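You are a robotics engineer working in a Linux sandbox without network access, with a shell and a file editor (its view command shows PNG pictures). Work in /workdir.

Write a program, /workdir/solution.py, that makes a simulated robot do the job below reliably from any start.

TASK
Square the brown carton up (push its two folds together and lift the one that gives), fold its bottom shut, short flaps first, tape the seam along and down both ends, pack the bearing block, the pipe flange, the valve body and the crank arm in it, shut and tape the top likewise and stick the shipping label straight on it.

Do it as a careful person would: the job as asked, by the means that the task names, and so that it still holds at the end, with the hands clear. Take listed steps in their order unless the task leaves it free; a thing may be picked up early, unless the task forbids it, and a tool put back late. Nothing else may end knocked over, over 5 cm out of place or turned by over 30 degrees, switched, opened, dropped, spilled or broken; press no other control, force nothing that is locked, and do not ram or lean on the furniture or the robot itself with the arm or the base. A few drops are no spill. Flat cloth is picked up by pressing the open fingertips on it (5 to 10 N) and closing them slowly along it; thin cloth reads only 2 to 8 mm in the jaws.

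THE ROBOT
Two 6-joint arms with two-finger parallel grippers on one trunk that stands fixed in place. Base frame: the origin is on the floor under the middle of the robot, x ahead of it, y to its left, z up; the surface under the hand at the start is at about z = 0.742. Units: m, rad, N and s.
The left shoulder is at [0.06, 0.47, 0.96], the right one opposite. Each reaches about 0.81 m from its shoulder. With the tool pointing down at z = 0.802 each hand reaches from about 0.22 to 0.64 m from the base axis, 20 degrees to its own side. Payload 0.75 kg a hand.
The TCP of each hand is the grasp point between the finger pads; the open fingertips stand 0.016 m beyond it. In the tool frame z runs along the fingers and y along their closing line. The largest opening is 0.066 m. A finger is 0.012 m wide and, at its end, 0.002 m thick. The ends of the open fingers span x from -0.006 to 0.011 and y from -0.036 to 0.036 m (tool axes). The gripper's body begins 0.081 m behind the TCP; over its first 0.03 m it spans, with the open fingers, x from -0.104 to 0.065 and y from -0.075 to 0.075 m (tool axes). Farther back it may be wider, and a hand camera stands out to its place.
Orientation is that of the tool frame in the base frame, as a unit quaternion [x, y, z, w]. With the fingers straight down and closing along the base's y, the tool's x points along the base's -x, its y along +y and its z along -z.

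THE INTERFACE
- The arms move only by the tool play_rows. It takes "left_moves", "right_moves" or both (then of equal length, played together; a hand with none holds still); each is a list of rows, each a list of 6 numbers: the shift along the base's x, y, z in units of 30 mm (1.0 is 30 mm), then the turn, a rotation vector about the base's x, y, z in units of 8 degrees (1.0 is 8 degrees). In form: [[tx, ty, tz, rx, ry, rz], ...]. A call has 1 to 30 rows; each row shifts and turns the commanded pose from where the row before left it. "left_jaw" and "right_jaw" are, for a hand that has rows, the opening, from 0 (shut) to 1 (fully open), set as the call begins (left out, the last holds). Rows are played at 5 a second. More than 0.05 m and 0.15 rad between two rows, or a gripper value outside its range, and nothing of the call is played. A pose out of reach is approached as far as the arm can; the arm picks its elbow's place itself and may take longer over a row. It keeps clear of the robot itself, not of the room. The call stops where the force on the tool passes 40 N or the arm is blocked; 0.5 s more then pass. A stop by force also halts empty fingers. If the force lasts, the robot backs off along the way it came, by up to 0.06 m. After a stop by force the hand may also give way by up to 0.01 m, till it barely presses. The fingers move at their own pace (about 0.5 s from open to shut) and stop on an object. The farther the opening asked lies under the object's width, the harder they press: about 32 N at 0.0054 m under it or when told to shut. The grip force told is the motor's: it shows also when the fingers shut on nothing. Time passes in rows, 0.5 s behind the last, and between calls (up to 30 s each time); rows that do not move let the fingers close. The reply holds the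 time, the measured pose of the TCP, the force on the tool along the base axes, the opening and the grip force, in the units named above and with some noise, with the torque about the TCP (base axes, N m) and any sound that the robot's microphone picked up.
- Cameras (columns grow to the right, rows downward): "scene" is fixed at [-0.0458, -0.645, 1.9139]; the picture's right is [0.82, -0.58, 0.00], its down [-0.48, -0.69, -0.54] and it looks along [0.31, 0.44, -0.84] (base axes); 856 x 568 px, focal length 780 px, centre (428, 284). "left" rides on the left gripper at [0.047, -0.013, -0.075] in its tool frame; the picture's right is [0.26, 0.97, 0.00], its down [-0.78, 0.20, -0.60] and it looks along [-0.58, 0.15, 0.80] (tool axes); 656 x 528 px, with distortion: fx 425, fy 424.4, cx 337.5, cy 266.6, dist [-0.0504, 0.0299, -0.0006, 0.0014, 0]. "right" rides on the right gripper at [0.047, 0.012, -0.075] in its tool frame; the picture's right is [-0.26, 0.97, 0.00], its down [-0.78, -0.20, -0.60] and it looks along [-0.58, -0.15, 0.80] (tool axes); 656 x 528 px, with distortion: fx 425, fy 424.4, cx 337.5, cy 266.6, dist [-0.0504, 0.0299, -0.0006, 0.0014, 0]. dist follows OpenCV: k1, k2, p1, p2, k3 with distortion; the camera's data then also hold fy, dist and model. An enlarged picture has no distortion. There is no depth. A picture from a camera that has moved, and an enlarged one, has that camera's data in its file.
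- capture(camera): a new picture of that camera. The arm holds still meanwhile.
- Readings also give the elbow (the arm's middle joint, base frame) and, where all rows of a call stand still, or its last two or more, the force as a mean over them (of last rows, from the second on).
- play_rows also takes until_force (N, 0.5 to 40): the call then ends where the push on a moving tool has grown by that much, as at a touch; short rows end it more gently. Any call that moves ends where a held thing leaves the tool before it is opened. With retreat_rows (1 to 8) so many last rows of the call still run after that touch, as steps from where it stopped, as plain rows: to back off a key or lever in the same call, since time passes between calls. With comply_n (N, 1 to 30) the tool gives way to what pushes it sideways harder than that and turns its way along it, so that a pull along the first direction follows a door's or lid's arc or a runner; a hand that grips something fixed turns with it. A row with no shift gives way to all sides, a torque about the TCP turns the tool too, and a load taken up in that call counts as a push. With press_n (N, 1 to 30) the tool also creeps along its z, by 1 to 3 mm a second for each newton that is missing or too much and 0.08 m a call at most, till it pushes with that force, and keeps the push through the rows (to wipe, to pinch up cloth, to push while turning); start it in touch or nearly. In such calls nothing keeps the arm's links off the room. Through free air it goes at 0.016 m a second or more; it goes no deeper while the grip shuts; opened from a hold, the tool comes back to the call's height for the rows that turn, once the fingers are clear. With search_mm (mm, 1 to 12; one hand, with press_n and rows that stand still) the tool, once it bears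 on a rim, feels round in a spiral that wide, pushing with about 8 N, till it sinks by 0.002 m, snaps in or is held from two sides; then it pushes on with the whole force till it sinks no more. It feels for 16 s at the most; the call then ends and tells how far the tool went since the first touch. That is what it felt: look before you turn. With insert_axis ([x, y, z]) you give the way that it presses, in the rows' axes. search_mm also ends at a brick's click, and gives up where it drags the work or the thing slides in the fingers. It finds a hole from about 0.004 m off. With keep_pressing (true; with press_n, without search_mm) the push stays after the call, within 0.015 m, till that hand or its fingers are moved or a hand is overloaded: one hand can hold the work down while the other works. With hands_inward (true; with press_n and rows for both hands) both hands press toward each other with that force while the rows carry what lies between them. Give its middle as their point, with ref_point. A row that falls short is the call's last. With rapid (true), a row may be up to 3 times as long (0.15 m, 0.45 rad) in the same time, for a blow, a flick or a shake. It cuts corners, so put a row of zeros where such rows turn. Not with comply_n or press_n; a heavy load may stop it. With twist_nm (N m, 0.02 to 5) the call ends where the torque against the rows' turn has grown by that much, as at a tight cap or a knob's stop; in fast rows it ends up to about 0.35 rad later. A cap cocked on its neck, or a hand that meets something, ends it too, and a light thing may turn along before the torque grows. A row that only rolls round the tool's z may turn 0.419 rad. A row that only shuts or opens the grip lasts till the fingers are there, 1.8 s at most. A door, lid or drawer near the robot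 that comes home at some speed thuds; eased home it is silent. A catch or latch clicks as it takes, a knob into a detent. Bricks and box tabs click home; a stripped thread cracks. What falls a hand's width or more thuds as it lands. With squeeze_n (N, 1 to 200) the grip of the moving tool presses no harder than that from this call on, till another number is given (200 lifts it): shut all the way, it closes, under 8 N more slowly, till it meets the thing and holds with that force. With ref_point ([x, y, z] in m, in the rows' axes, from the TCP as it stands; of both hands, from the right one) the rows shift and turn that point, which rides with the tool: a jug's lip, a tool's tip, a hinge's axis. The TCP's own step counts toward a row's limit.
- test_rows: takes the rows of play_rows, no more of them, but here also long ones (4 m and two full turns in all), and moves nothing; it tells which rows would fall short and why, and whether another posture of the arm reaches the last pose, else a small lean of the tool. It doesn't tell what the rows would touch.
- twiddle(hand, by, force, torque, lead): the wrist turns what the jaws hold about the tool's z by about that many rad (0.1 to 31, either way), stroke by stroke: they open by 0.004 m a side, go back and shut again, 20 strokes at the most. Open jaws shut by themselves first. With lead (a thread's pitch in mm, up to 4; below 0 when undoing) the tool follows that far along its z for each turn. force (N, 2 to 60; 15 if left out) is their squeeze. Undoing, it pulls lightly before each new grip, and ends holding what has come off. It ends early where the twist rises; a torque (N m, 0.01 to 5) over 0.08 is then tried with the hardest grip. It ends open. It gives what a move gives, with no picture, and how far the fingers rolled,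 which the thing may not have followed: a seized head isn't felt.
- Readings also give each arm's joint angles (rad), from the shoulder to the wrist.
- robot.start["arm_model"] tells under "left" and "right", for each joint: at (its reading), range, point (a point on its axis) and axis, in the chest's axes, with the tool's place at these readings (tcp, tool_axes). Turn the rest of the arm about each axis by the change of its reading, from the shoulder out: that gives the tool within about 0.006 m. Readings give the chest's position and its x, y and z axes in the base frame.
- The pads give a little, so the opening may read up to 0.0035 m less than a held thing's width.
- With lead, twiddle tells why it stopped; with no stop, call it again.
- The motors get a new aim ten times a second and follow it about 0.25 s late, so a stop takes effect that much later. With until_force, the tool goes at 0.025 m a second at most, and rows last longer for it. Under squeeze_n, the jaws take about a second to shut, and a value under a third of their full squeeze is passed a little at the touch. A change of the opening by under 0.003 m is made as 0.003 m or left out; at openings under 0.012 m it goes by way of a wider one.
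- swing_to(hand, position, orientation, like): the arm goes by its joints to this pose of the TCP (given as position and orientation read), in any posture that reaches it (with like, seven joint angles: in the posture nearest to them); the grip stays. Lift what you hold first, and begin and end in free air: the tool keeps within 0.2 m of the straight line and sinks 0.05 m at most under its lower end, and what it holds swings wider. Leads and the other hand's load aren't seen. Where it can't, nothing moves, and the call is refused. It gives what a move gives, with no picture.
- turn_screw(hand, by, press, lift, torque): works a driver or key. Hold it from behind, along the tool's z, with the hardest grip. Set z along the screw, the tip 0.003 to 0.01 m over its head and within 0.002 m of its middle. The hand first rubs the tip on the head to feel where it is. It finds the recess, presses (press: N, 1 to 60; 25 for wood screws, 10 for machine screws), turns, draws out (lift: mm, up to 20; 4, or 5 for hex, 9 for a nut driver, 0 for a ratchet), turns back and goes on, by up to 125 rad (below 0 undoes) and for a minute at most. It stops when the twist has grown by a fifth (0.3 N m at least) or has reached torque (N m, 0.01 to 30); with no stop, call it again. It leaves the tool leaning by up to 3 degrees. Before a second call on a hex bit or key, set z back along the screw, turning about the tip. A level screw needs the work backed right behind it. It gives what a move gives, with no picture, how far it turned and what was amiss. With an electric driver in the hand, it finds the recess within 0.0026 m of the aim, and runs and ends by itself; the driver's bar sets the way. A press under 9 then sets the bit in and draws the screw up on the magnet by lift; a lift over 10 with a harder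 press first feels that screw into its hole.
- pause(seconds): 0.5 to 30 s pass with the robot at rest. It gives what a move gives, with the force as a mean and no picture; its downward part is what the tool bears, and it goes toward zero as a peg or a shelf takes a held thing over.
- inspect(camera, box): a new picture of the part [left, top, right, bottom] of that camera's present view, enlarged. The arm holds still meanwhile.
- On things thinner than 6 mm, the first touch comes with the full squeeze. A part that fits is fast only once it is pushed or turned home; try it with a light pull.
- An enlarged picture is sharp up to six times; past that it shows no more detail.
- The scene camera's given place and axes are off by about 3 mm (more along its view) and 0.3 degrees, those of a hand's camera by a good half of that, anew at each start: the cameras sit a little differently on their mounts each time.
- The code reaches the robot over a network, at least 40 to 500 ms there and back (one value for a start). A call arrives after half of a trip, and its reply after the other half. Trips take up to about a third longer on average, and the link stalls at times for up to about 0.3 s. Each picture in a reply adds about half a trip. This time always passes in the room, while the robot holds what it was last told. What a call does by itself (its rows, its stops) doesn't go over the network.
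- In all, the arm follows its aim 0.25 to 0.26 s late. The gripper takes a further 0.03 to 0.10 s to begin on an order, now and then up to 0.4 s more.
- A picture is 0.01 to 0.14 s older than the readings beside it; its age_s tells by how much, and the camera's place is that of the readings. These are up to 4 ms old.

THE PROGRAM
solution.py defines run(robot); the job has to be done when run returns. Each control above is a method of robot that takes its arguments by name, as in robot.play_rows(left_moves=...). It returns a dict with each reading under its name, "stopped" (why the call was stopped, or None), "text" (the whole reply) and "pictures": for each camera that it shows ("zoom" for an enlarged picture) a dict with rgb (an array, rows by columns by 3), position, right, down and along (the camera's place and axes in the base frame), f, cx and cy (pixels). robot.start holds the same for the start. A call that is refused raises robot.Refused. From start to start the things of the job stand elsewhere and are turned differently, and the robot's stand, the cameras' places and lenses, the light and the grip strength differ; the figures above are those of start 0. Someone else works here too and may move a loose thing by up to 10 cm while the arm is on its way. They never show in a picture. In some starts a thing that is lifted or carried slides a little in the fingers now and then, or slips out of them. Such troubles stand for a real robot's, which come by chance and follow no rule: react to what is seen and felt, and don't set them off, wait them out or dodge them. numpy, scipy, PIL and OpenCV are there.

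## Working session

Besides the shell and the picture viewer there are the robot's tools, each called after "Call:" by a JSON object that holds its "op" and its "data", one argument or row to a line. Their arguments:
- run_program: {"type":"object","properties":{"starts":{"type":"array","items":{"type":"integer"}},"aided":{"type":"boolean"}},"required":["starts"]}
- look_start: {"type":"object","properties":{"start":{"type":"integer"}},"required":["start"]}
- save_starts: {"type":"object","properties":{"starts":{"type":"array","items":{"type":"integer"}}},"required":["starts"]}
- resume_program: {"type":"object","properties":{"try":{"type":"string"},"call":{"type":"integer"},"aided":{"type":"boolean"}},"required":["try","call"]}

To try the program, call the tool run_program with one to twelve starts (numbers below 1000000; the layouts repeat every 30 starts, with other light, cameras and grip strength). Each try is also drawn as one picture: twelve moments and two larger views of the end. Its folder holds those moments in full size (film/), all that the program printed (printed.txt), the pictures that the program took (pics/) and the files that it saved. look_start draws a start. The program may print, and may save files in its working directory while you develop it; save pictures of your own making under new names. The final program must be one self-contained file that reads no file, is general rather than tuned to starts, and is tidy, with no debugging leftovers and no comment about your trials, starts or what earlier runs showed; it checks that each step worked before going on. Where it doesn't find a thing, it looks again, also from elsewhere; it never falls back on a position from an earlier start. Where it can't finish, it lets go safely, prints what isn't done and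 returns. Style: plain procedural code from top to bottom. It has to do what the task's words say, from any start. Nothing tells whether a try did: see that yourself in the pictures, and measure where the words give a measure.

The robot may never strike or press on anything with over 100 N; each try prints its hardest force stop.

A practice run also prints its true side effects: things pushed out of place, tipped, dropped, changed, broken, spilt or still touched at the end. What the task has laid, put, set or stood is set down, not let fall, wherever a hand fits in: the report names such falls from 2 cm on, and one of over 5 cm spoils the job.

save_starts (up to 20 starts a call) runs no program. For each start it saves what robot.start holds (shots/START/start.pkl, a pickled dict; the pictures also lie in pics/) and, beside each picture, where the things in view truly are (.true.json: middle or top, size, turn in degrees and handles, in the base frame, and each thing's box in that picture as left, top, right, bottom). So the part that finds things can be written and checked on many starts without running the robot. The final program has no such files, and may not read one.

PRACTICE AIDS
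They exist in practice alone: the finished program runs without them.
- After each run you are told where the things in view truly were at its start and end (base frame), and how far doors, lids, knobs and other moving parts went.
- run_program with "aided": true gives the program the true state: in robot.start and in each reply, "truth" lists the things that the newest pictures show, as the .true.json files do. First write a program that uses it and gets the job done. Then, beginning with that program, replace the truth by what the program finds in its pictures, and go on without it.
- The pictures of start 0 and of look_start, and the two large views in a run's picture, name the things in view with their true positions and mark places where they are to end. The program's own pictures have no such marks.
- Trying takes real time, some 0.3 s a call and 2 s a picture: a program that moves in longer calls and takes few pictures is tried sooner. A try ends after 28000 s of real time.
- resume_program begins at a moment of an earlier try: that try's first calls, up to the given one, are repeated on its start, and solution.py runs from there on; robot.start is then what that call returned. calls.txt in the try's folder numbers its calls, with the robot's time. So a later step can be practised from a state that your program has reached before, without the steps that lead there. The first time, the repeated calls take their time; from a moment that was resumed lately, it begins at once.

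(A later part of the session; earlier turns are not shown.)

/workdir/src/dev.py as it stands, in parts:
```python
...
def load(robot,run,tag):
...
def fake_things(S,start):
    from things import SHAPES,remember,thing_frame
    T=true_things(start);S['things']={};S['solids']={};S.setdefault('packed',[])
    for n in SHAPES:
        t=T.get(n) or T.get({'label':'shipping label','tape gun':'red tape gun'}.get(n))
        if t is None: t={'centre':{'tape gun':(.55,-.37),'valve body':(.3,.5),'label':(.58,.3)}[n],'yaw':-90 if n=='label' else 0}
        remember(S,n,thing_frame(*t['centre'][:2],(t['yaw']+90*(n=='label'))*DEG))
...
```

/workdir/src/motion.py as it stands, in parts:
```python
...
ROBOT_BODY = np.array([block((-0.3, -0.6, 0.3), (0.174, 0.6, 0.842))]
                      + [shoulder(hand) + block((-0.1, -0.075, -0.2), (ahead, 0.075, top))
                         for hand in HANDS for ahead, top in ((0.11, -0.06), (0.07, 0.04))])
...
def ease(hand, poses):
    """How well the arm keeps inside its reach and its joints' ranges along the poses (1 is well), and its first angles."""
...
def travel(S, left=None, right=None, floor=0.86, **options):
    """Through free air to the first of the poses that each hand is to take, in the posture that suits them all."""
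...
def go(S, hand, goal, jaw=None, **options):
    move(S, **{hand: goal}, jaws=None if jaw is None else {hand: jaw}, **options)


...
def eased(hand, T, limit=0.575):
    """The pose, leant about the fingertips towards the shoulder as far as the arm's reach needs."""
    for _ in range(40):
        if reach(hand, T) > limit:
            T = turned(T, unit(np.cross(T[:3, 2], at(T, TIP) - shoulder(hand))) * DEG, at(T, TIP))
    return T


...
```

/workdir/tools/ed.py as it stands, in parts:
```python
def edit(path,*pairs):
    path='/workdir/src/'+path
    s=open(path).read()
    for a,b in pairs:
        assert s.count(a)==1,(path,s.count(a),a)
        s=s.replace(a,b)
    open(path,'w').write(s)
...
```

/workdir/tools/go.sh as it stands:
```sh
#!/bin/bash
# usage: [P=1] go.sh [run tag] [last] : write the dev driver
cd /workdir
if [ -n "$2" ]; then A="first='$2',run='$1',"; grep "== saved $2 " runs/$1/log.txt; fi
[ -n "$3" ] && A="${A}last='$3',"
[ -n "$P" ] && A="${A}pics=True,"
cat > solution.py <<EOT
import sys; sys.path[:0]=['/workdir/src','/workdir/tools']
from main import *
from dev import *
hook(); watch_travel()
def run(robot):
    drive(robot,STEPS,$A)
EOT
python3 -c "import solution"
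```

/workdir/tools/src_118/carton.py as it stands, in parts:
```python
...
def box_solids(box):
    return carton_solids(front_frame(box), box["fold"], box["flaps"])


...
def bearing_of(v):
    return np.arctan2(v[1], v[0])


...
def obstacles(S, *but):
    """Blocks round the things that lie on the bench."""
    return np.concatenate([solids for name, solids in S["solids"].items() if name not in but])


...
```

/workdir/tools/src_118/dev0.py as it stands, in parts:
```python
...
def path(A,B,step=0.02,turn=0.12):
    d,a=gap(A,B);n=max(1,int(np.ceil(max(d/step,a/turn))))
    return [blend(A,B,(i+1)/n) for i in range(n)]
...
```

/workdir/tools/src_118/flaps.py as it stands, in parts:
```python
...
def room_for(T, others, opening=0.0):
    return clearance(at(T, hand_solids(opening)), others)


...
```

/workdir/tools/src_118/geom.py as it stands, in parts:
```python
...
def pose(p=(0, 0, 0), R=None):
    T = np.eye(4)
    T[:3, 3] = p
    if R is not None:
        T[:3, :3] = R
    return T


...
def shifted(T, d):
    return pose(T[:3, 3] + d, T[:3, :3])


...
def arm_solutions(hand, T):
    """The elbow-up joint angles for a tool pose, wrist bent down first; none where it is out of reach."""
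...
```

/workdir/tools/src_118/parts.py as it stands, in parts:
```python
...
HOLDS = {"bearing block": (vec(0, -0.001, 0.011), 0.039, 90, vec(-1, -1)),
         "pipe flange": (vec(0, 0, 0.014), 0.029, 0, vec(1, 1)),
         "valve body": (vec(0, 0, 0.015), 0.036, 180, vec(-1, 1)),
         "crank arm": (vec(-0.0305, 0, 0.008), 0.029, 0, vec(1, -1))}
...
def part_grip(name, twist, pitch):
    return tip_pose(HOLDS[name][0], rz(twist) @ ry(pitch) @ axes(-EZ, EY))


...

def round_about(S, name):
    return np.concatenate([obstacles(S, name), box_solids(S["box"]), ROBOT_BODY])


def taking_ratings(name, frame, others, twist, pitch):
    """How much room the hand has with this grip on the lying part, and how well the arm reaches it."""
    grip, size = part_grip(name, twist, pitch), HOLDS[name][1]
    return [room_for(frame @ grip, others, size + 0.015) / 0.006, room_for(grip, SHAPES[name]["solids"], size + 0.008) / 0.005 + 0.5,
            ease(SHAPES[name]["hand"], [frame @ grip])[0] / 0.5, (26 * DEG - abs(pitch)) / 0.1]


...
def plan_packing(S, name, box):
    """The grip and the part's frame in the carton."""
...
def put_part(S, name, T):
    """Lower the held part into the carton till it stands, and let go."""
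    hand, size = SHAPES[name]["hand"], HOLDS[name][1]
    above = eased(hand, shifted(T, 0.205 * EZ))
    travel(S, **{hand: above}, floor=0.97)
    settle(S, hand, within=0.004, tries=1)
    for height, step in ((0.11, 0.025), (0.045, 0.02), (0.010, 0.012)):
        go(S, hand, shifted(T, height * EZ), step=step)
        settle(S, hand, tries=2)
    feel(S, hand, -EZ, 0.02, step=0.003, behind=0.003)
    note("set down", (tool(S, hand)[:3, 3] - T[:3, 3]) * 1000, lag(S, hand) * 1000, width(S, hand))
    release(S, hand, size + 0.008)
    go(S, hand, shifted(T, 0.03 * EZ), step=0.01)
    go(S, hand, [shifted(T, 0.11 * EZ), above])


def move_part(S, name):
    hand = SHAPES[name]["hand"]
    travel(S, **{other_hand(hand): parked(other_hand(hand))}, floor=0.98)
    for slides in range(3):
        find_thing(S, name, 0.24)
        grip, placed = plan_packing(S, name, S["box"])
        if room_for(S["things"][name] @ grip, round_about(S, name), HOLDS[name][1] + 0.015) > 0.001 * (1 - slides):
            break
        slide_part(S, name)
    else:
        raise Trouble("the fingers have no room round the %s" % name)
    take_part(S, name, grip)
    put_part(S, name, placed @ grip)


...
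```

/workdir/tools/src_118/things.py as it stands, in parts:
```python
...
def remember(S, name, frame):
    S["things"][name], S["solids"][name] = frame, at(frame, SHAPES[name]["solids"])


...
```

```bash
cd /workdir && python3 - <<'EOF'
import sys; sys.path.insert(0,'tools')
from ed import *
edit('parts.py',
('''def round_about(S, name):
    return np.concatenate([obstacles(S, name), box_solids(S["box"]), ROBOT_BODY])
''','''def round_about(S, name, slack=0.0):
    return np.concatenate([obstacles(S, name), box_solids(S["box"]), ROBOT_BODY - slack * EX])
'''),
('''    """How much room the hand has with this grip on the lying part, and how well the arm reaches it."""
    grip, size = part_grip(name, twist, pitch), HOLDS[name][1]
    return [room_for(frame @ grip, others, size + 0.015) / 0.006, room_for(grip, SHAPES[name]["solids"], size + 0.008) / 0.005 + 0.5,
            ease(SHAPES[name]["hand"], [frame @ grip])[0] / 0.5, (26 * DEG - abs(pitch)) / 0.1]
''','''    """How much room the hand has with this grip on the lying part, and how well the arm reaches it with its wrist bent."""
    hand, grip, size = SHAPES[name]["hand"], part_grip(name, twist, pitch), HOLDS[name][1]
    way = [frame @ grip @ pose(-back * EZ) for back in (0.0, 0.07)]
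    bend = min((q[4] for T in way for q in arm_solutions(hand, T)), default=0.0)
    return [room_for(way[0], others, size + 0.015) / 0.006, room_for(grip, SHAPES[name]["solids"], size + 0.008) / 0.005 + 0.5,
            min(ease(hand, way)[0] / 0.5, (bend - 9 * DEG) / 0.2), (26 * DEG - abs(pitch)) / 0.1]
'''),
('''round_about(S, name), HOLDS[name][1] + 0.015) > 0.001''','''round_about(S, name, 0.003), HOLDS[name][1] + 0.015) > 0.001'''),
('''    above = eased(hand, shifted(T, 0.205 * EZ))
    travel(S''','''    above = eased(hand, shifted(T, 0.205 * EZ))
    go(S, hand, eased(hand, shifted(S["aim"][hand], 0.06 * EZ)))
    travel(S'''))
EOF
cat > /tmp/t2.py <<'EOF'
import sys,time;sys.path[:0]=['/workdir/src','/workdir/tools']
from main import *
import dev,parts,motion
for lay in map(int,sys.argv[1:]):
    S=dev.load(None,'118_start122','open');dev.fake_things(S,lay);S['packed']=[]
    out=[]
    for name in PARTS:
        got=[];parts.note=lambda *a:got.append(a)
        t=time.time();grip,placed=plan_packing(S,name,S['box']);a=got[-1]
        T=S['things'][name]@grip;hand=SHAPES[name]['hand']
        q=[arm_solutions(hand,P)[0]/DEG for P in (T,shifted(T,-.07*T[:3,2]))]
        if min(a[6].min(),a[7].min())<.45: out.append('%s %s %s take %s place %s q5 %.0f %.0f q4 %.0f %.0f q3 %.0f t%.0f'%(name,S['things'][name][:2,3].round(2),a[2].round(),a[6],a[7],q[0][4],q[1][4],q[0][3],q[1][3],q[1][2],time.time()-t))
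        remember(S,name,placed);S['packed'].append(name)
    for o in out: print(lay,o,flush=True)
EOF
(python3 /tmp/t2.py $(seq 0 14) > /tmp/o1 2>&1 &  python3 /tmp/t2.py $(seq 15 29) > /tmp/o2 2>&1; wait); cat /tmp/o1 /tmp/o2
```

```text
0 crank arm [ 0.36 -0.42] [321. -11.] take [5.4 0.3 0.6 2.6] place [1.2 0.5 0.8] q5 16 32 q4 -29 -15 q3 144 t2
2 bearing block [0.44 0.37] [90. -1.] take [0.1 0.1 2.  4.4] place [1.6 0.2 3.1] q5 40 51 q4 -1 -1 q3 110 t1
2 valve body [0.29 0.37] [ 0. 13.] take [1.9 1.3 2.  2.2] place [0.6 0.3 1.9] q5 43 58 q4 0 0 q3 126 t2
4 crank arm [ 0.24 -0.46] [331.  12.] take [1.  0.4 1.8 2.4] place [2.1 0.3 0.6] q5 29 48 q4 -15 -9 q3 146 t1
5 bearing block [0.3  0.33] [ 90. -11.] take [0.2 0.8 0.3 2.7] place [1.4 0.7 2.5] q5 12 29 q4 -4 -2 q3 145 t1
8 crank arm [ 0.44 -0.51] [334. -12.] take [7.7 0.5 1.1 2.5] place [2.  0.4 0.9] q5 21 33 q4 -14 -10 q3 128 t2
13 valve body [0.38 0.38] [180.  13.] take [3.9 1.3 1.1 2.2] place [0.8 0.3 1.7] q5 22 35 q4 -26 -18 q3 134 t2
15 bearing block [0.32 0.26] [90.  5.] take [-0.5 -0.3  1.9  3.6] place [ 1.7 -0.2  3.7] q5 30 43 q4 -9 -6 q3 125 t2
15 valve body [0.3 0.5] [ 0. 10.] take [13.1  1.3  2.   2.8] place [0.8 0.2 1.8] q5 38 54 q4 -2 -1 q3 131 t2
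21 crank arm [ 0.37 -0.42] [328.  17.] take [-0.5  0.   0.6  1.6] place [ 1.9 -0.4  0. ] q5 15 28 q4 44 25 q3 139 t2
22 crank arm [ 0.23 -0.45] [329.  17.] take [-0.   0.1  2.   1.6] place [ 2.1 -0.2  0.6] q5 33 51 q4 -18 -11 q3 145 t1
```

```bash
cd /workdir && grep -H "pack plan crank\|pack plan bearing" runs/118_start141/log.txt runs/1*_start{81,111,125,95,65}/log.txt 2>/dev/null | cut -c1-220; cat > /tmp/t3.py <<'EOF'
import sys,time;sys.path[:0]=['/workdir/src','/workdir/tools']
from main import *
import dev,parts,motion
S=dev.load(None,'118_start141','open');S['packed']=[];name='crank arm'
for n in PARTS[:3]: S['solids'].pop(n)
F=S['things'][name];print(F[:2,3],bearing_of(F[:3,0])/DEG,S['things']['tape gun'][:2,3]);O=round_about(S,name)
for tw in range(0,360,15):
    print(tw,' | '.join('%4.1f %4.1f %4.1f q5 %2.0f'%(*taking_ratings(name,F,O,tw*DEG,p*DEG)[:3],arm_solutions('right',F@part_grip(name,tw*DEG,p*DEG))[0][4]/DEG) for p in(-20,-10,0,10,20)))
EOF
python3 /tmp/t3.py
```

```text
runs/118_start141/log.txt:pack plan bearing block [0.0, 1.9104] [-43.9264, -28.9906] [0.6709, -11.6611, -0.164] [0.8, 0.9, 3.0, 3.2, 1.1] [2.4, 0.8, 2.0, 4.2] [0.7, 0.7, 3.3]
runs/118_start141/log.txt:pack plan crank arm [183.1501, 8.6144] [52.0365, -32.4374] [-3.4813, -8.5944, 8.5448] [1.8, 2.5, 1.3, 3.7, 1.0] [4.4, 1.3, 2.0, 3.0] [1.0, 0.9, 1.4]
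runs/103_start81/log.txt:pack plan bearing block 0.6578 [0.0, 1.4259] [-0.0446, -0.0316] [1.8191, -12.2145, 0.7286] [0.941, 1.156, 2.8403, 2.7838, 4.289, 0.9384] [1.9753, 0.7373] [0.8297, 3.1506, 2.3669, 0.8]
runs/103_start81/log.txt:pack plan crank arm 0.8729 [178.0411, 9.9232] [0.05, -0.0321] [-1.1275, -8.5944, 7.7019] [1.5408, 2.7345, 1.6324, 3.6932, 2.8059, 1.1119] [1.9898, 0.9144] [1.0244, 1.4734, 4.3804, 1.3093]
runs/115_start111/log.txt:pack plan bearing block [180.0, 1.1606] [-0.0472, -0.0301] [181.9116, -11.4749, 2.6789] [1.0266, 1.0975, 2.664, 2.8955, 4.3353, 1.0513] [1.9935, 0.9247] [0.8401, 2.8206, 2.0309, 0.8]
runs/115_start111/log.txt:pack plan crank arm [170.8759, 9.0789] [0.0507, -0.0284] [7.6244, -9.6653, 7.2436] [1.4156, 2.2185, 1.447, 3.4568, 2.9533, 0.9778] [1.991, 0.9571] [1.0097, 1.8028, 4.0604, 1.0073]
runs/115_start95/log.txt:pack plan bearing block [0.0, 22.1736] [-0.0516, -0.0337] [6.5522, -11.8703, -6.3233] [2.3724, 0.8937, 1.4535, 2.3107, 0.6678, 0.6359] [1.987, 0.5801] [0.6124, 1.5822, 0.5536, 0.8]
runs/115_start95/log.txt:pack plan crank arm [172.6845, 4.6365] [0.0511, -0.027] [7.5408, -9.8818, 4.884] [1.4529, 1.9727, 1.4631, 3.6159, 3.7286, 1.241] [1.9841, 1.8807] [1.1309, 1.8395, 11.5095, 1.079]
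runs/105_start65/log.txt:pack plan bearing block 0.4747 [0.0, 21.7418] [-0.0503, -0.0307] [3.6244, -10.8379, -8.0025] [2.0421, 0.7876, 1.6613, 2.7786, 0.7432, 0.6303] [1.987, 0.7097] [0.6362, 1.7713, 0.5813, 0.8]
runs/105_start65/log.txt:pack plan crank arm 1.0054 [172.6845, 4.6365] [0.0511, -0.027] [7.5408, -9.8818, 4.884] [1.4529, 1.9727, 1.4631, 3.6159, 3.7286, 1.241] [1.9841, 1.8383] [1.1538, 1.2059, 10.9911, 1.079]
[ 0.36984353 -0.41257664] -101.1041566766993 [ 0.59407587 -0.42334074]
0  4.6  1.4  1.8 q5 49 |  4.6  1.4  2.0 q5 40 |  4.4  1.4  2.0 q5 32 |  4.2  1.4  1.7 q5 28 |  3.5  1.4  1.8 q5 29
15  4.7  0.8  2.0 q5 44 |  4.0  0.8  2.0 q5 37 |  3.2  0.8  2.0 q5 32 |  2.7  0.8  2.0 q5 32 |  2.4  0.8  2.0 q5 36
30  5.1  0.4  2.0 q5 39 |  3.9  0.4  2.0 q5 34 |  2.7  0.4  2.0 q5 33 |  1.8  0.4  2.0 q5 35 |  0.8  0.0  2.0 q5 42
45  6.1  0.2  2.0 q5 33 |  4.8 -0.0  1.9 q5 30 |  3.2 -0.3  2.0 q5 33 |  1.8 -0.6  2.0 q5 39 |  0.4 -1.0  2.0 q5 47
60  8.0 -0.8  1.5 q5 26 |  6.5 -1.0  1.5 q5 27 |  4.9 -1.3  2.0 q5 33 |  3.1 -1.5  2.0 q5 42 |  1.2 -1.7  2.0 q5 52
75  9.2 -1.6  0.9 q5 19 |  7.7 -1.5  1.3 q5 23 |  6.0 -1.3  2.0 q5 33 |  4.1 -1.5  2.0 q5 44 |  2.1 -1.7  2.0 q5 55
90  9.5 -1.7  0.3 q5 13 |  8.0 -1.5  1.0 q5 21 |  6.3 -1.3  2.0 q5 33 |  4.4 -1.5  2.0 q5 46 |  2.4 -1.7  2.0 q5 58
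105  8.3 -1.7 -0.3 q5  6 |  6.9 -1.5  0.8 q5 19 |  5.2 -1.3  2.0 q5 33 |  3.4 -1.5  2.0 q5 47 |  1.4 -1.6  2.0 q5 60
120  6.5 -1.7 -0.5 q5  3 |  5.1 -1.5  0.8 q5 18 |  3.8 -1.3  2.0 q5 33 |  2.0 -1.3  2.0 q5 47 |  0.5 -0.6  2.0 q5 60
135  5.5 -1.2 -0.0 q5  9 |  4.1 -1.0  0.9 q5 19 |  2.8 -0.8  2.0 q5 33 |  1.9 -0.6  2.0 q5 46 |  0.5  0.3  2.0 q5 59
150  4.9 -0.6  0.6 q5 16 |  3.8 -0.3  1.1 q5 22 |  2.8 -0.1  2.0 q5 33 |  2.6  0.4  2.0 q5 45 |  2.4  0.4  2.0 q5 57
165  4.7  0.6  1.2 q5 23 |  4.2  0.7  1.4 q5 25 |  3.5  0.8  2.0 q5 33 |  3.9  0.8  2.0 q5 43 |  3.6  0.8  2.0 q5 54
180  3.7  1.4  1.8 q5 29 |  4.2  1.4  1.7 q5 28 |  4.4  1.4  2.0 q5 33 |  4.6  1.4  2.0 q5 40 |  4.6  1.4  2.0 q5 50
195  2.6  0.6  2.0 q5 36 |  3.1  0.7  2.0 q5 32 |  3.8  0.8  2.0 q5 33 |  4.5  0.8  2.0 q5 37 |  5.0  0.8  2.0 q5 45
210  1.5 -0.6  2.0 q5 41 |  2.5 -0.3  2.0 q5 35 |  3.7 -0.1  2.0 q5 33 |  4.8  0.4  2.0 q5 34 |  5.6  0.4  2.0 q5 39
225  1.6 -1.2  2.0 q5 47 |  3.1 -1.0  2.0 q5 38 |  4.2 -0.8  2.0 q5 32 |  5.6 -0.6  1.8 q5 30 |  7.4  0.3  2.0 q5 33
240  2.3 -1.7  1.6 q5 51 |  4.4 -1.5  2.0 q5 41 |  6.3 -1.3  2.0 q5 32 |  7.4 -1.3  1.5 q5 26 |  8.8 -0.6  1.5 q5 26
255  2.3 -1.7  1.1 q5 55 |  4.7 -1.5  1.5 q5 43 |  6.7 -1.3  2.0 q5 32 |  8.8 -1.5  1.2 q5 23 |  7.4 -1.6  0.9 q5 19
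270  2.3 -1.7  0.6 q5 57 |  4.7 -1.5  0.8 q5 45 |  6.7 -1.3  1.2 q5 32 |  8.9 -1.5  0.9 q5 20 |  6.5 -1.7  0.3 q5 12
285  2.3 -1.6  0.1 q5 59 |  4.7 -1.5  0.2 q5 46 |  6.0 -1.3  0.4 q5 32 |  7.8 -1.5  0.7 q5 18 |  6.6 -1.7 -0.3 q5  5
300  1.8 -0.8 -0.2 q5 59 |  3.6 -1.0 -0.2 q5 46 |  4.7 -1.3 -0.1 q5 32 |  6.2 -1.5 -0.0 q5 17 |  6.8 -1.7 -0.6 q5  2
315  1.7  0.2  0.3 q5 58 |  2.6 -0.0  0.5 q5 45 |  3.9 -0.3  0.8 q5 32 |  5.2 -0.6  0.8 q5 18 |  5.9 -1.0 -0.0 q5  9
330  2.4  0.4  0.8 q5 56 |  2.9  0.4  1.1 q5 44 |  3.6  0.4  1.6 q5 32 |  4.6  0.4  1.0 q5 21 |  5.3  0.0  0.6 q5 15
345  3.6  0.8  1.3 q5 53 |  3.9  0.8  1.8 q5 42 |  3.9  0.8  2.0 q5 32 |  4.5  0.8  1.3 q5 24 |  4.9  0.8  1.2 q5 22
```

```bash
cd /workdir && tools/go.sh "" "" && cat solution.py && python3 tools/build.py /tmp/built.py
```

```text
import sys; sys.path[:0]=['/workdir/src','/workdir/tools']
from main import *
from dev import *
hook(); watch_travel()
def run(robot):
    drive(robot,STEPS,)
unused: [] twice: []
2830 lines, longest 128
```

Call:
{"op": "run_program", "data": {
  "starts": [124,1000,1076,14,1037,1093,1032,1052,1065,1069,7,1012],
  "aided": true
}}

```text
start 124: the program ran to its end; ended at 1562 s after 831 calls; force stops 0; side effects: none; picture: runs/124_start124/film.png
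truly, at the start (base frame, m): brown carton middle [0.369, 0.056, 0.744], turned -82.0 degrees; bearing block middle [0.286, 0.263, 0.754], turned 142.0 degrees; brown carton inside top [0.325, 0.051, 0.82], turned -82.0 degrees; pipe flange middle [0.251, -0.331, 0.756], turned -84.0 degrees; valve body middle [0.288, 0.428, 0.757], turned 72.0 degrees; crank arm middle [0.245, -0.459, 0.752], turned 70.0 degrees; shipping label middle [0.469, 0.303, 0.815], turned -69.0 degrees; brown carton back bottom flap middle [0.301, -0.104, 0.753], turned to 0.0 degrees (shut 90.0, open 0.0); brown carton back wall middle [0.389, -0.092, 0.753], turned to 178.0 degrees (shut 90.0, open 0.0); brown carton left wall middle [0.365, 0.091, 0.75], turned to 2.0 degrees (shut 90.0, open 0.0); label feeder middle [0.493, 0.312, 0.777], turned -69.0 degrees; brown carton back top flap middle [0.477, -0.08, 0.753], turned to 0.0 degrees (shut 90.0, open 0.0); brown carton left top flap middle [0.449, 0.103, 0.75], turned to 0.0 degrees (shut 90.0, open 0.0); brown carton left bottom flap middle [0.28, 0.08, 0.75], turned to 0.0 degrees (shut 90.0, open 0.0); brown carton front bottom flap middle [0.281, 0.045, 0.744], turned to 0.0 degrees (shut 90.0, open 0.0); brown carton front top flap middle [0.457, 0.068, 0.744], turned to 0.0 degrees (shut 90.0, open 0.0)
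truly, at the end (base frame, m): brown carton middle [0.381, 0.038, 0.794], turned -27.0 degrees; shipping label middle [0.367, 0.001, 0.847], turned -117.0 degrees; red tape gun middle [0.459, -0.358, 0.769], turned 31.0 degrees; label feeder middle [0.493, 0.312, 0.777], turned -69.0 degrees; brown carton back wall middle [0.316, -0.101, 0.794], turned to 92.0 degrees (shut 90.0, open 0.0); brown carton back top flap middle [0.334, -0.067, 0.845], turned to 89.6 degrees (shut 90.0, open 0.0); brown carton right top flap middle [0.414, -0.066, 0.841], turned to 90.0 degrees (shut 90.0, open 0.0); brown carton right wall middle [0.449, -0.082, 0.794], turned to 88.0 degrees (shut 90.0, open 0.0); brown carton left top flap middle [0.284, 0.003, 0.841], turned to 90.0 degrees (shut 90.0, open 0.0); brown carton left wall middle [0.249, 0.019, 0.794], turned to 88.0 degrees (shut 90.0, open 0.0); brown carton front top flap middle [0.364, 0.004, 0.845], turned to 90.3 degrees (shut 90.0, open 0.0)
truly, parts that move: brown carton back bottom flap turns from 90 (shut) to 0 (open) degrees: 0 at the start, 0 to 90.4 on the way, 90 at the end; brown carton back wall turns from 90 (shut) to 0 (open) degrees: 178 at the start, 45 to 178 on the way, 92 at the end; brown carton left wall turns from 90 (shut) to 0 (open) degrees: 2 at the start, 2 to 135 on the way, 88 at the end; brown carton back top flap turns from 90 (shut) to 0 (open) degrees: 0 at the start, -81.6 to 90.3 on the way, 89.6 at the end; brown carton left top flap turns from 90 (shut) to 0 (open) degrees: 0 at the start, 0 to 144.3 on the way, 90 at the end; brown carton left bottom flap turns from 90 (shut) to 0 (open) degrees: 0 at the start, 0 to 144 on the way, 89.7 at the end; brown carton front bottom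 flap turns from 90 (shut) to 0 (open) degrees: 0 at the start, 0 to 90.3 on the way, 90 at the end; brown carton front top flap turns from 90 (shut) to 0 (open) degrees: 0 at the start, -82.9 to 90.3 on the way, 90.3 at the end

start 1000: the program ran to its end; ended at 1467 s after 838 calls; force stops 0; side effects: none; picture: runs/124_start1000/film.png
truly, at the start (base frame, m): brown carton middle [0.451, -0.015, 0.744], turned -98.0 degrees; bearing block middle [0.311, 0.298, 0.754], turned -55.0 degrees; brown carton inside top [0.407, -0.009, 0.82], turned -98.0 degrees; pipe flange middle [0.369, -0.335, 0.756], turned -72.0 degrees; valve body middle [0.467, 0.424, 0.757], turned -148.0 degrees; crank arm middle [0.383, -0.446, 0.752], turned -105.0 degrees; shipping label middle [0.486, 0.296, 0.815], turned -102.0 degrees; brown carton back bottom flap middle [0.342, -0.151, 0.753], turned to 0.0 degrees (shut 90.0, open 0.0); brown carton left bottom flap middle [0.372, 0.032, 0.75], turned to 0.0 degrees (shut 90.0, open 0.0); brown carton front bottom flap middle [0.363, -0.003, 0.744], turned to 0.0 degrees (shut 90.0, open 0.0); brown carton back wall middle [0.43, -0.164, 0.753], turned to 178.0 degrees (shut 90.0, open 0.0); label feeder middle [0.512, 0.29, 0.777], turned -102.0 degrees; brown carton left wall middle [0.456, 0.02, 0.75], turned to 2.0 degrees (shut 90.0, open 0.0); brown carton back top flap middle [0.518, -0.176, 0.753], turned to 0.0 degrees (shut 90.0, open 0.0); brown carton left top flap middle [0.54, 0.008, 0.75], turned to 0.0 degrees (shut 90.0, open 0.0); brown carton front top flap middle [0.539, -0.028, 0.744], turned to 0.0 degrees (shut 90.0, open 0.0)
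truly, at the end (base frame, m): brown carton middle [0.421, 0.041, 0.794], turned -24.0 degrees; shipping label middle [0.408, 0.003, 0.847], turned -114.0 degrees; label feeder middle [0.512, 0.29, 0.777], turned -102.0 degrees; brown carton back wall middle [0.361, -0.1, 0.794], turned to 91.4 degrees (shut 90.0, open 0.0); brown carton back top flap middle [0.376, -0.066, 0.845], turned to 89.7 degrees (shut 90.0, open 0.0); red tape gun middle [0.589, -0.401, 0.769], turned -12.0 degrees; brown carton right top flap middle [0.458, -0.061, 0.841], turned to 90.3 degrees (shut 90.0, open 0.0); brown carton left top flap middle [0.324, 0.001, 0.841], turned to 90.0 degrees (shut 90.0, open 0.0); brown carton left wall middle [0.289, 0.016, 0.794], turned to 88.6 degrees (shut 90.0, open 0.0); brown carton right wall middle [0.493, -0.076, 0.794], turned to 88.6 degrees (shut 90.0, open 0.0); brown carton front top flap middle [0.405, 0.006, 0.845], turned to 90.3 degrees (shut 90.0, open 0.0)
truly, parts that move: brown carton back bottom flap turns from 90 (shut) to 0 (open) degrees: 0 at the start, -1.6 to 90.4 on the way, 90 at the end; brown carton left bottom flap turns from 90 (shut) to 0 (open) degrees: 0 at the start, 0 to 154.2 on the way, 89.7 at the end; brown carton front bottom flap turns from 90 (shut) to 0 (open) degrees: 0 at the start, -2.1 to 90.4 on the way, 90 at the end; brown carton back wall turns from 90 (shut) to 0 (open) degrees: 178 at the start, 45 to 178 on the way, 91.4 at the end; brown carton left wall turns from 90 (shut) to 0 (open) degrees: 2 at the start, 2 to 135 on the way, 88.6 at the end; brown carton back top flap turns from 90 (shut) to 0 (open) degrees: 0 at the start, -80.1 to 90.4 on the way, 89.7 at the end; brown carton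 left top flap turns from 90 (shut) to 0 (open) degrees: 0 at the start, 0 to 138.6 on the way, 90 at the end; brown carton front top flap turns from 90 (shut) to 0 (open) degrees: 0 at the start, -85.2 to 90.4 on the way, 90.3 at the end

start 1076: the program ran to its end; ended at 1380 s after 818 calls; force stops 0; side effects: none; picture: runs/124_start1076/film.png
truly, at the start (base frame, m): brown carton middle [0.427, -0.051, 0.744], turned -75.0 degrees; bearing block middle [0.389, 0.364, 0.754], turned 95.0 degrees; brown carton inside top [0.384, -0.063, 0.82], turned -75.0 degrees; pipe flange middle [0.344, -0.329, 0.756], turned -77.0 degrees; valve body middle [0.291, 0.335, 0.757], turned 54.0 degrees; crank arm middle [0.331, -0.485, 0.752], turned 72.0 degrees; shipping label middle [0.508, 0.27, 0.815], turned -92.0 degrees; brown carton front bottom flap middle [0.341, -0.074, 0.744], turned to 0.0 degrees (shut 90.0, open 0.0); brown carton back bottom flap middle [0.379, -0.219, 0.753], turned to 0.0 degrees (shut 90.0, open 0.0); brown carton left bottom flap middle [0.336, -0.039, 0.75], turned to 0.0 degrees (shut 90.0, open 0.0); brown carton left wall middle [0.418, -0.017, 0.75], turned to 2.0 degrees (shut 90.0, open 0.0); brown carton right bottom flap middle [0.392, -0.252, 0.746], turned to -0.0 degrees (shut 90.0, open 0.0); brown carton back wall middle [0.465, -0.196, 0.753], turned to 178.0 degrees (shut 90.0, open 0.0); brown carton right wall middle [0.474, -0.23, 0.746], turned to 2.0 degrees (shut 90.0, open 0.0); brown carton left top flap middle [0.5, 0.005, 0.75], turned to 0.0 degrees (shut 90.0, open 0.0); brown carton front top flap middle [0.513, -0.028, 0.744], turned to 0.0 degrees (shut 90.0, open 0.0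)
truly, at the end (base frame, m): brown carton middle [0.38, 0.04, 0.794], turned -23.0 degrees; shipping label middle [0.366, 0.003, 0.847], turned -113.0 degrees; brown carton back wall middle [0.322, -0.102, 0.794], turned to 91.2 degrees (shut 90.0, open 0.0); brown carton back top flap middle [0.337, -0.067, 0.845], turned to 90.0 degrees (shut 90.0, open 0.0); label feeder middle [0.534, 0.269, 0.777], turned -92.0 degrees; red tape gun middle [0.555, -0.412, 0.769], turned -13.0 degrees; brown carton right wall middle [0.454, -0.075, 0.794], turned to 88.8 degrees (shut 90.0, open 0.0); brown carton left top flap middle [0.284, -0.001, 0.841], turned to 90.0 degrees (shut 90.0, open 0.0); brown carton front top flap middle [0.365, 0.005, 0.845], turned to 90.3 degrees (shut 90.0, open 0.0); brown carton left wall middle [0.248, 0.013, 0.794], turned to 88.8 degrees (shut 90.0, open 0.0)
truly, parts that move: brown carton front bottom flap turns from 90 (shut) to 0 (open) degrees: 0 at the start, -1.4 to 90.3 on the way, 90 at the end; brown carton back bottom flap turns from 90 (shut) to 0 (open) degrees: 0 at the start, -1.4 to 90.3 on the way, 90 at the end; brown carton left bottom flap turns from 90 (shut) to 0 (open) degrees: 0 at the start, 0 to 143.3 on the way, 89.7 at the end; brown carton left wall turns from 90 (shut) to 0 (open) degrees: 2 at the start, 2 to 135 on the way, 88.8 at the end; brown carton right bottom flap turns from 90 (shut) to 0 (open) degrees: -0 at the start, -0 to 148.6 on the way, 89.7 at the end; brown carton back wall turns from 90 (shut) to 0 (open) degrees: 178 at the start, 45 to 178 on the way, 91.2 at the end; brown carton right wall turns from 90 (shut) to 0 (open) degrees: 2 at the start, 2 to 135 on the way, 88.8 at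 the end; brown carton left top flap turns from 90 (shut) to 0 (open) degrees: 0 at the start, 0 to 138.7 on the way, 90 at the end

start 14: the program ran to its end; ended at 1296 s after 820 calls; force stops 0; side effects: none; picture: runs/124_start14/film.png
truly, at the start (base frame, m): brown carton middle [0.408, 0.046, 0.744], turned -95.0 degrees; bearing block middle [0.412, 0.44, 0.754], turned 77.0 degrees; brown carton inside top [0.364, 0.049, 0.82], turned -95.0 degrees; pipe flange middle [0.315, -0.28, 0.756], turned -94.0 degrees; valve body middle [0.283, 0.247, 0.757], turned 22.0 degrees; crank arm middle [0.296, -0.396, 0.752], turned 85.0 degrees; shipping label middle [0.45, 0.31, 0.815], turned -90.0 degrees; label feeder middle [0.476, 0.31, 0.777], turned -90.0 degrees; brown carton back bottom flap middle [0.307, -0.096, 0.753], turned to 0.0 degrees (shut 90.0, open 0.0); brown carton left wall middle [0.411, 0.081, 0.75], turned to 2.0 degrees (shut 90.0, open 0.0); brown carton right bottom flap middle [0.308, -0.132, 0.746], turned to -0.0 degrees (shut 90.0, open 0.0); brown carton left bottom flap middle [0.327, 0.088, 0.75], turned to 0.0 degrees (shut 90.0, open 0.0); brown carton back wall middle [0.396, -0.104, 0.753], turned to 178.0 degrees (shut 90.0, open 0.0); brown carton left top flap middle [0.496, 0.073, 0.75], turned to 0.0 degrees (shut 90.0, open 0.0); brown carton right wall middle [0.393, -0.139, 0.746], turned to 2.0 degrees (shut 90.0, open 0.0); brown carton front bottom flap middle [0.32, 0.053, 0.744], turned to 0.0 degrees (shut 90.0, open 0.0)
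truly, at the end (base frame, m): brown carton middle [0.384, 0.031, 0.794], turned -25.0 degrees; shipping label middle [0.369, -0.007, 0.847], turned -115.0 degrees; label feeder middle [0.476, 0.31, 0.777], turned -90.0 degrees; brown carton back wall middle [0.323, -0.11, 0.794], turned to 91.9 degrees (shut 90.0, open 0.0); red tape gun middle [0.522, -0.34, 0.769], turned -1.0 degrees; brown carton back top flap middle [0.339, -0.076, 0.845], turned to 89.9 degrees (shut 90.0, open 0.0); brown carton right top flap middle [0.42, -0.072, 0.841], turned to 90.0 degrees (shut 90.0, open 0.0); brown carton right wall middle [0.455, -0.087, 0.794], turned to 88.1 degrees (shut 90.0, open 0.0); brown carton left top flap middle [0.287, -0.008, 0.841], turned to 90.0 degrees (shut 90.0, open 0.0); brown carton front top flap middle [0.368, -0.004, 0.845], turned to 90.3 degrees (shut 90.0, open 0.0); brown carton left wall middle [0.252, 0.007, 0.794], turned to 88.1 degrees (shut 90.0, open 0.0)
truly, parts that move: brown carton back bottom flap turns from 90 (shut) to 0 (open) degrees: 0 at the start, 0 to 90.3 on the way, 90 at the end; brown carton left wall turns from 90 (shut) to 0 (open) degrees: 2 at the start, 2 to 135 on the way, 88.1 at the end; brown carton right bottom flap turns from 90 (shut) to 0 (open) degrees: -0 at the start, -0 to 145.6 on the way, 89.7 at the end; brown carton left bottom flap turns from 90 (shut) to 0 (open) degrees: 0 at the start, 0 to 144.1 on the way, 89.7 at the end; brown carton back wall turns from 90 (shut) to 0 (open) degrees: 178 at the start, 45 to 178 on the way, 91.9 at the end; brown carton left top flap turns from 90 (shut) to 0 (open) degrees: 0 at the start, 0 to 138.7 on the way, 90 at the end; brown carton right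 wall turns from 90 (shut) to 0 (open) degrees: 2 at the start, 2 to 135 on the way, 88.1 at the end; brown carton front bottom flap turns from 90 (shut) to 0 (open) degrees: 0 at the start, -4.7 to 90.3 on the way, 90 at the end

start 1037: the program ran to its end; ended at 1303 s after 888 calls; force stops 0; side effects: none; picture: runs/124_start1037/film.png
truly, at the start (base frame, m): brown carton middle [0.419, 0.032, 0.744], turned -103.0 degrees; bearing block middle [0.315, 0.334, 0.754], turned 153.0 degrees; brown carton inside top [0.375, 0.042, 0.82], turned -103.0 degrees; pipe flange middle [0.266, -0.299, 0.756], turned -24.0 degrees; valve body middle [0.261, 0.49, 0.757], turned -125.0 degrees; crank arm middle [0.317, -0.504, 0.752], turned -24.0 degrees; shipping label middle [0.432, 0.313, 0.815], turned -79.0 degrees; brown carton back bottom flap middle [0.298, -0.094, 0.753], turned to 0.0 degrees (shut 90.0, open 0.0); brown carton right bottom flap middle [0.294, -0.129, 0.746], turned to -0.0 degrees (shut 90.0, open 0.0); brown carton back wall middle [0.385, -0.114, 0.753], turned to 178.0 degrees (shut 90.0, open 0.0); brown carton left bottom flap middle [0.344, 0.085, 0.75], turned to 0.0 degrees (shut 90.0, open 0.0); brown carton front bottom flap middle [0.332, 0.052, 0.744], turned to 0.0 degrees (shut 90.0, open 0.0); brown carton left wall middle [0.426, 0.066, 0.75], turned to 2.0 degrees (shut 90.0, open 0.0); label feeder middle [0.458, 0.318, 0.777], turned -79.0 degrees; brown carton back top flap middle [0.472, -0.134, 0.753], turned to 0.0 degrees (shut 90.0, open 0.0); brown carton left top flap middle [0.509, 0.047, 0.75], turned to 0.0 degrees (shut 90.0, open 0.0)
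truly, at the end (base frame, m): brown carton middle [0.375, 0.021, 0.794], turned -25.0 degrees; shipping label middle [0.359, -0.016, 0.847], turned -115.0 degrees; label feeder middle [0.458, 0.318, 0.777], turned -79.0 degrees; red tape gun middle [0.483, -0.362, 0.769], turned 2.0 degrees; brown carton back wall middle [0.313, -0.12, 0.794], turned to 91.1 degrees (shut 90.0, open 0.0); brown carton back top flap middle [0.329, -0.085, 0.845], turned to 90.0 degrees (shut 90.0, open 0.0); brown carton right wall middle [0.446, -0.097, 0.794], turned to 88.9 degrees (shut 90.0, open 0.0); brown carton left top flap middle [0.278, -0.018, 0.841], turned to 90.0 degrees (shut 90.0, open 0.0); brown carton front top flap middle [0.359, -0.014, 0.845], turned to 90.3 degrees (shut 90.0, open 0.0); brown carton left wall middle [0.243, -0.003, 0.794], turned to 88.9 degrees (shut 90.0, open 0.0)
truly, parts that move: brown carton back bottom flap turns from 90 (shut) to 0 (open) degrees: 0 at the start, 0 to 90.3 on the way, 90 at the end; brown carton right bottom flap turns from 90 (shut) to 0 (open) degrees: -0 at the start, -0 to 144.4 on the way, 89.7 at the end; brown carton back wall turns from 90 (shut) to 0 (open) degrees: 178 at the start, 45 to 178 on the way, 91.1 at the end; brown carton left bottom flap turns from 90 (shut) to 0 (open) degrees: 0 at the start, 0 to 143.8 on the way, 89.7 at the end; brown carton front bottom flap turns from 90 (shut) to 0 (open) degrees: 0 at the start, 0 to 90.3 on the way, 90 at the end; brown carton left wall turns from 90 (shut) to 0 (open) degrees: 2 at the start, 2 to 135 on the way, 88.9 at the end; brown carton back top flap turns from 90 (shut) to 0 (open) degrees: 0 at the start, -81.2 to 90.4 on the way, 90 at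 the end; brown carton left top flap turns from 90 (shut) to 0 (open) degrees: 0 at the start, 0 to 138.7 on the way, 90 at the end

start 1093: the program ran to its end; ended at 1440 s after 908 calls; force stops 0; side effects: none; picture: runs/124_start1093/film.png
truly, at the start (base frame, m): brown carton middle [0.485, -0.017, 0.744], turned -87.0 degrees; bearing block middle [0.376, 0.285, 0.754], turned -28.0 degrees; brown carton inside top [0.441, -0.02, 0.82], turned -87.0 degrees; pipe flange middle [0.339, -0.277, 0.756], turned -151.0 degrees; valve body middle [0.38, 0.376, 0.757], turned 23.0 degrees; crank arm middle [0.335, -0.408, 0.752], turned -86.0 degrees; shipping label middle [0.492, 0.327, 0.815], turned -78.0 degrees; brown carton back bottom flap middle [0.406, -0.172, 0.753], turned to 0.0 degrees (shut 90.0, open 0.0); brown carton front bottom flap middle [0.397, -0.023, 0.744], turned to 0.0 degrees (shut 90.0, open 0.0); brown carton left bottom flap middle [0.398, 0.013, 0.75], turned to 0.0 degrees (shut 90.0, open 0.0); brown carton back wall middle [0.494, -0.167, 0.753], turned to 178.0 degrees (shut 90.0, open 0.0); brown carton left wall middle [0.483, 0.018, 0.75], turned to 2.0 degrees (shut 90.0, open 0.0); brown carton back top flap middle [0.583, -0.161, 0.753], turned to 0.0 degrees (shut 90.0, open 0.0); label feeder middle [0.518, 0.332, 0.777], turned -78.0 degrees; brown carton left top flap middle [0.568, 0.023, 0.75], turned to 0.0 degrees (shut 90.0, open 0.0); brown carton front top flap middle [0.574, -0.012, 0.744], turned to 0.0 degrees (shut 90.0, open 0.0)
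truly, at the end (base frame, m): brown carton middle [0.414, 0.046, 0.794], turned -23.0 degrees; shipping label middle [0.401, 0.008, 0.847], turned -113.0 degrees; label feeder middle [0.518, 0.332, 0.777], turned -78.0 degrees; brown carton back wall middle [0.357, -0.097, 0.794], turned to 91.7 degrees (shut 90.0, open 0.0); brown carton back top flap middle [0.372, -0.062, 0.845], turned to 89.6 degrees (shut 90.0, open 0.0); red tape gun middle [0.591, -0.372, 0.769], turned -8.0 degrees; brown carton right top flap middle [0.453, -0.055, 0.841], turned to 90.0 degrees (shut 90.0, open 0.0); brown carton left top flap middle [0.318, 0.004, 0.841], turned to 90.0 degrees (shut 90.0, open 0.0); brown carton left wall middle [0.283, 0.018, 0.794], turned to 88.3 degrees (shut 90.0, open 0.0); brown carton right wall middle [0.488, -0.07, 0.794], turned to 88.3 degrees (shut 90.0, open 0.0); brown carton front top flap middle [0.399, 0.011, 0.845], turned to 90.3 degrees (shut 90.0, open 0.0)
truly, parts that move: brown carton back bottom flap turns from 90 (shut) to 0 (open) degrees: 0 at the start, -2 to 90.3 on the way, 90 at the end; brown carton front bottom flap turns from 90 (shut) to 0 (open) degrees: 0 at the start, -3.9 to 90.3 on the way, 90 at the end; brown carton left bottom flap turns from 90 (shut) to 0 (open) degrees: 0 at the start, 0 to 144.6 on the way, 89.7 at the end; brown carton back wall turns from 90 (shut) to 0 (open) degrees: 178 at the start, 45 to 178 on the way, 91.7 at the end; brown carton left wall turns from 90 (shut) to 0 (open) degrees: 2 at the start, 2 to 135 on the way, 88.3 at the end; brown carton back top flap turns from 90 (shut) to 0 (open) degrees: 0 at the start, -84 to 90.3 on the way, 89.6 at the end; brown carton left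 top flap turns from 90 (shut) to 0 (open) degrees: 0 at the start, 0 to 139.8 on the way, 90 at the end; brown carton front top flap turns from 90 (shut) to 0 (open) degrees: 0 at the start, -83.9 to 90.3 on the way, 90.3 at the end

start 1032: the program ran to its end; ended at 1507 s after 855 calls; force stops 0; side effects: none; picture: runs/124_start1032/film.png
truly, at the start (base frame, m): brown carton middle [0.492, -0.002, 0.744], turned -101.0 degrees; bearing block middle [0.325, 0.292, 0.754], turned -40.0 degrees; brown carton inside top [0.449, 0.007, 0.82], turned -101.0 degrees; pipe flange middle [0.319, -0.335, 0.756], turned -81.0 degrees; valve body middle [0.323, 0.441, 0.757], turned 88.0 degrees; crank arm middle [0.354, -0.49, 0.752], turned 42.0 degrees; shipping label middle [0.466, 0.357, 0.815], turned -88.0 degrees; brown carton back bottom flap middle [0.375, -0.131, 0.753], turned to 0.0 degrees (shut 90.0, open 0.0); brown carton back wall middle [0.463, -0.149, 0.753], turned to 178.0 degrees (shut 90.0, open 0.0); brown carton front bottom flap middle [0.405, 0.016, 0.744], turned to 0.0 degrees (shut 90.0, open 0.0); brown carton left bottom flap middle [0.416, 0.05, 0.75], turned to 0.0 degrees (shut 90.0, open 0.0); brown carton left wall middle [0.499, 0.033, 0.75], turned to 2.0 degrees (shut 90.0, open 0.0); brown carton back top flap middle [0.55, -0.166, 0.753], turned to 0.0 degrees (shut 90.0, open 0.0); brown carton front top flap middle [0.579, -0.019, 0.744], turned to 0.0 degrees (shut 90.0, open 0.0); brown carton left top flap middle [0.583, 0.016, 0.75], turned to 0.0 degrees (shut 90.0, open 0.0); label feeder middle [0.492, 0.358, 0.777], turned -88.0 degrees
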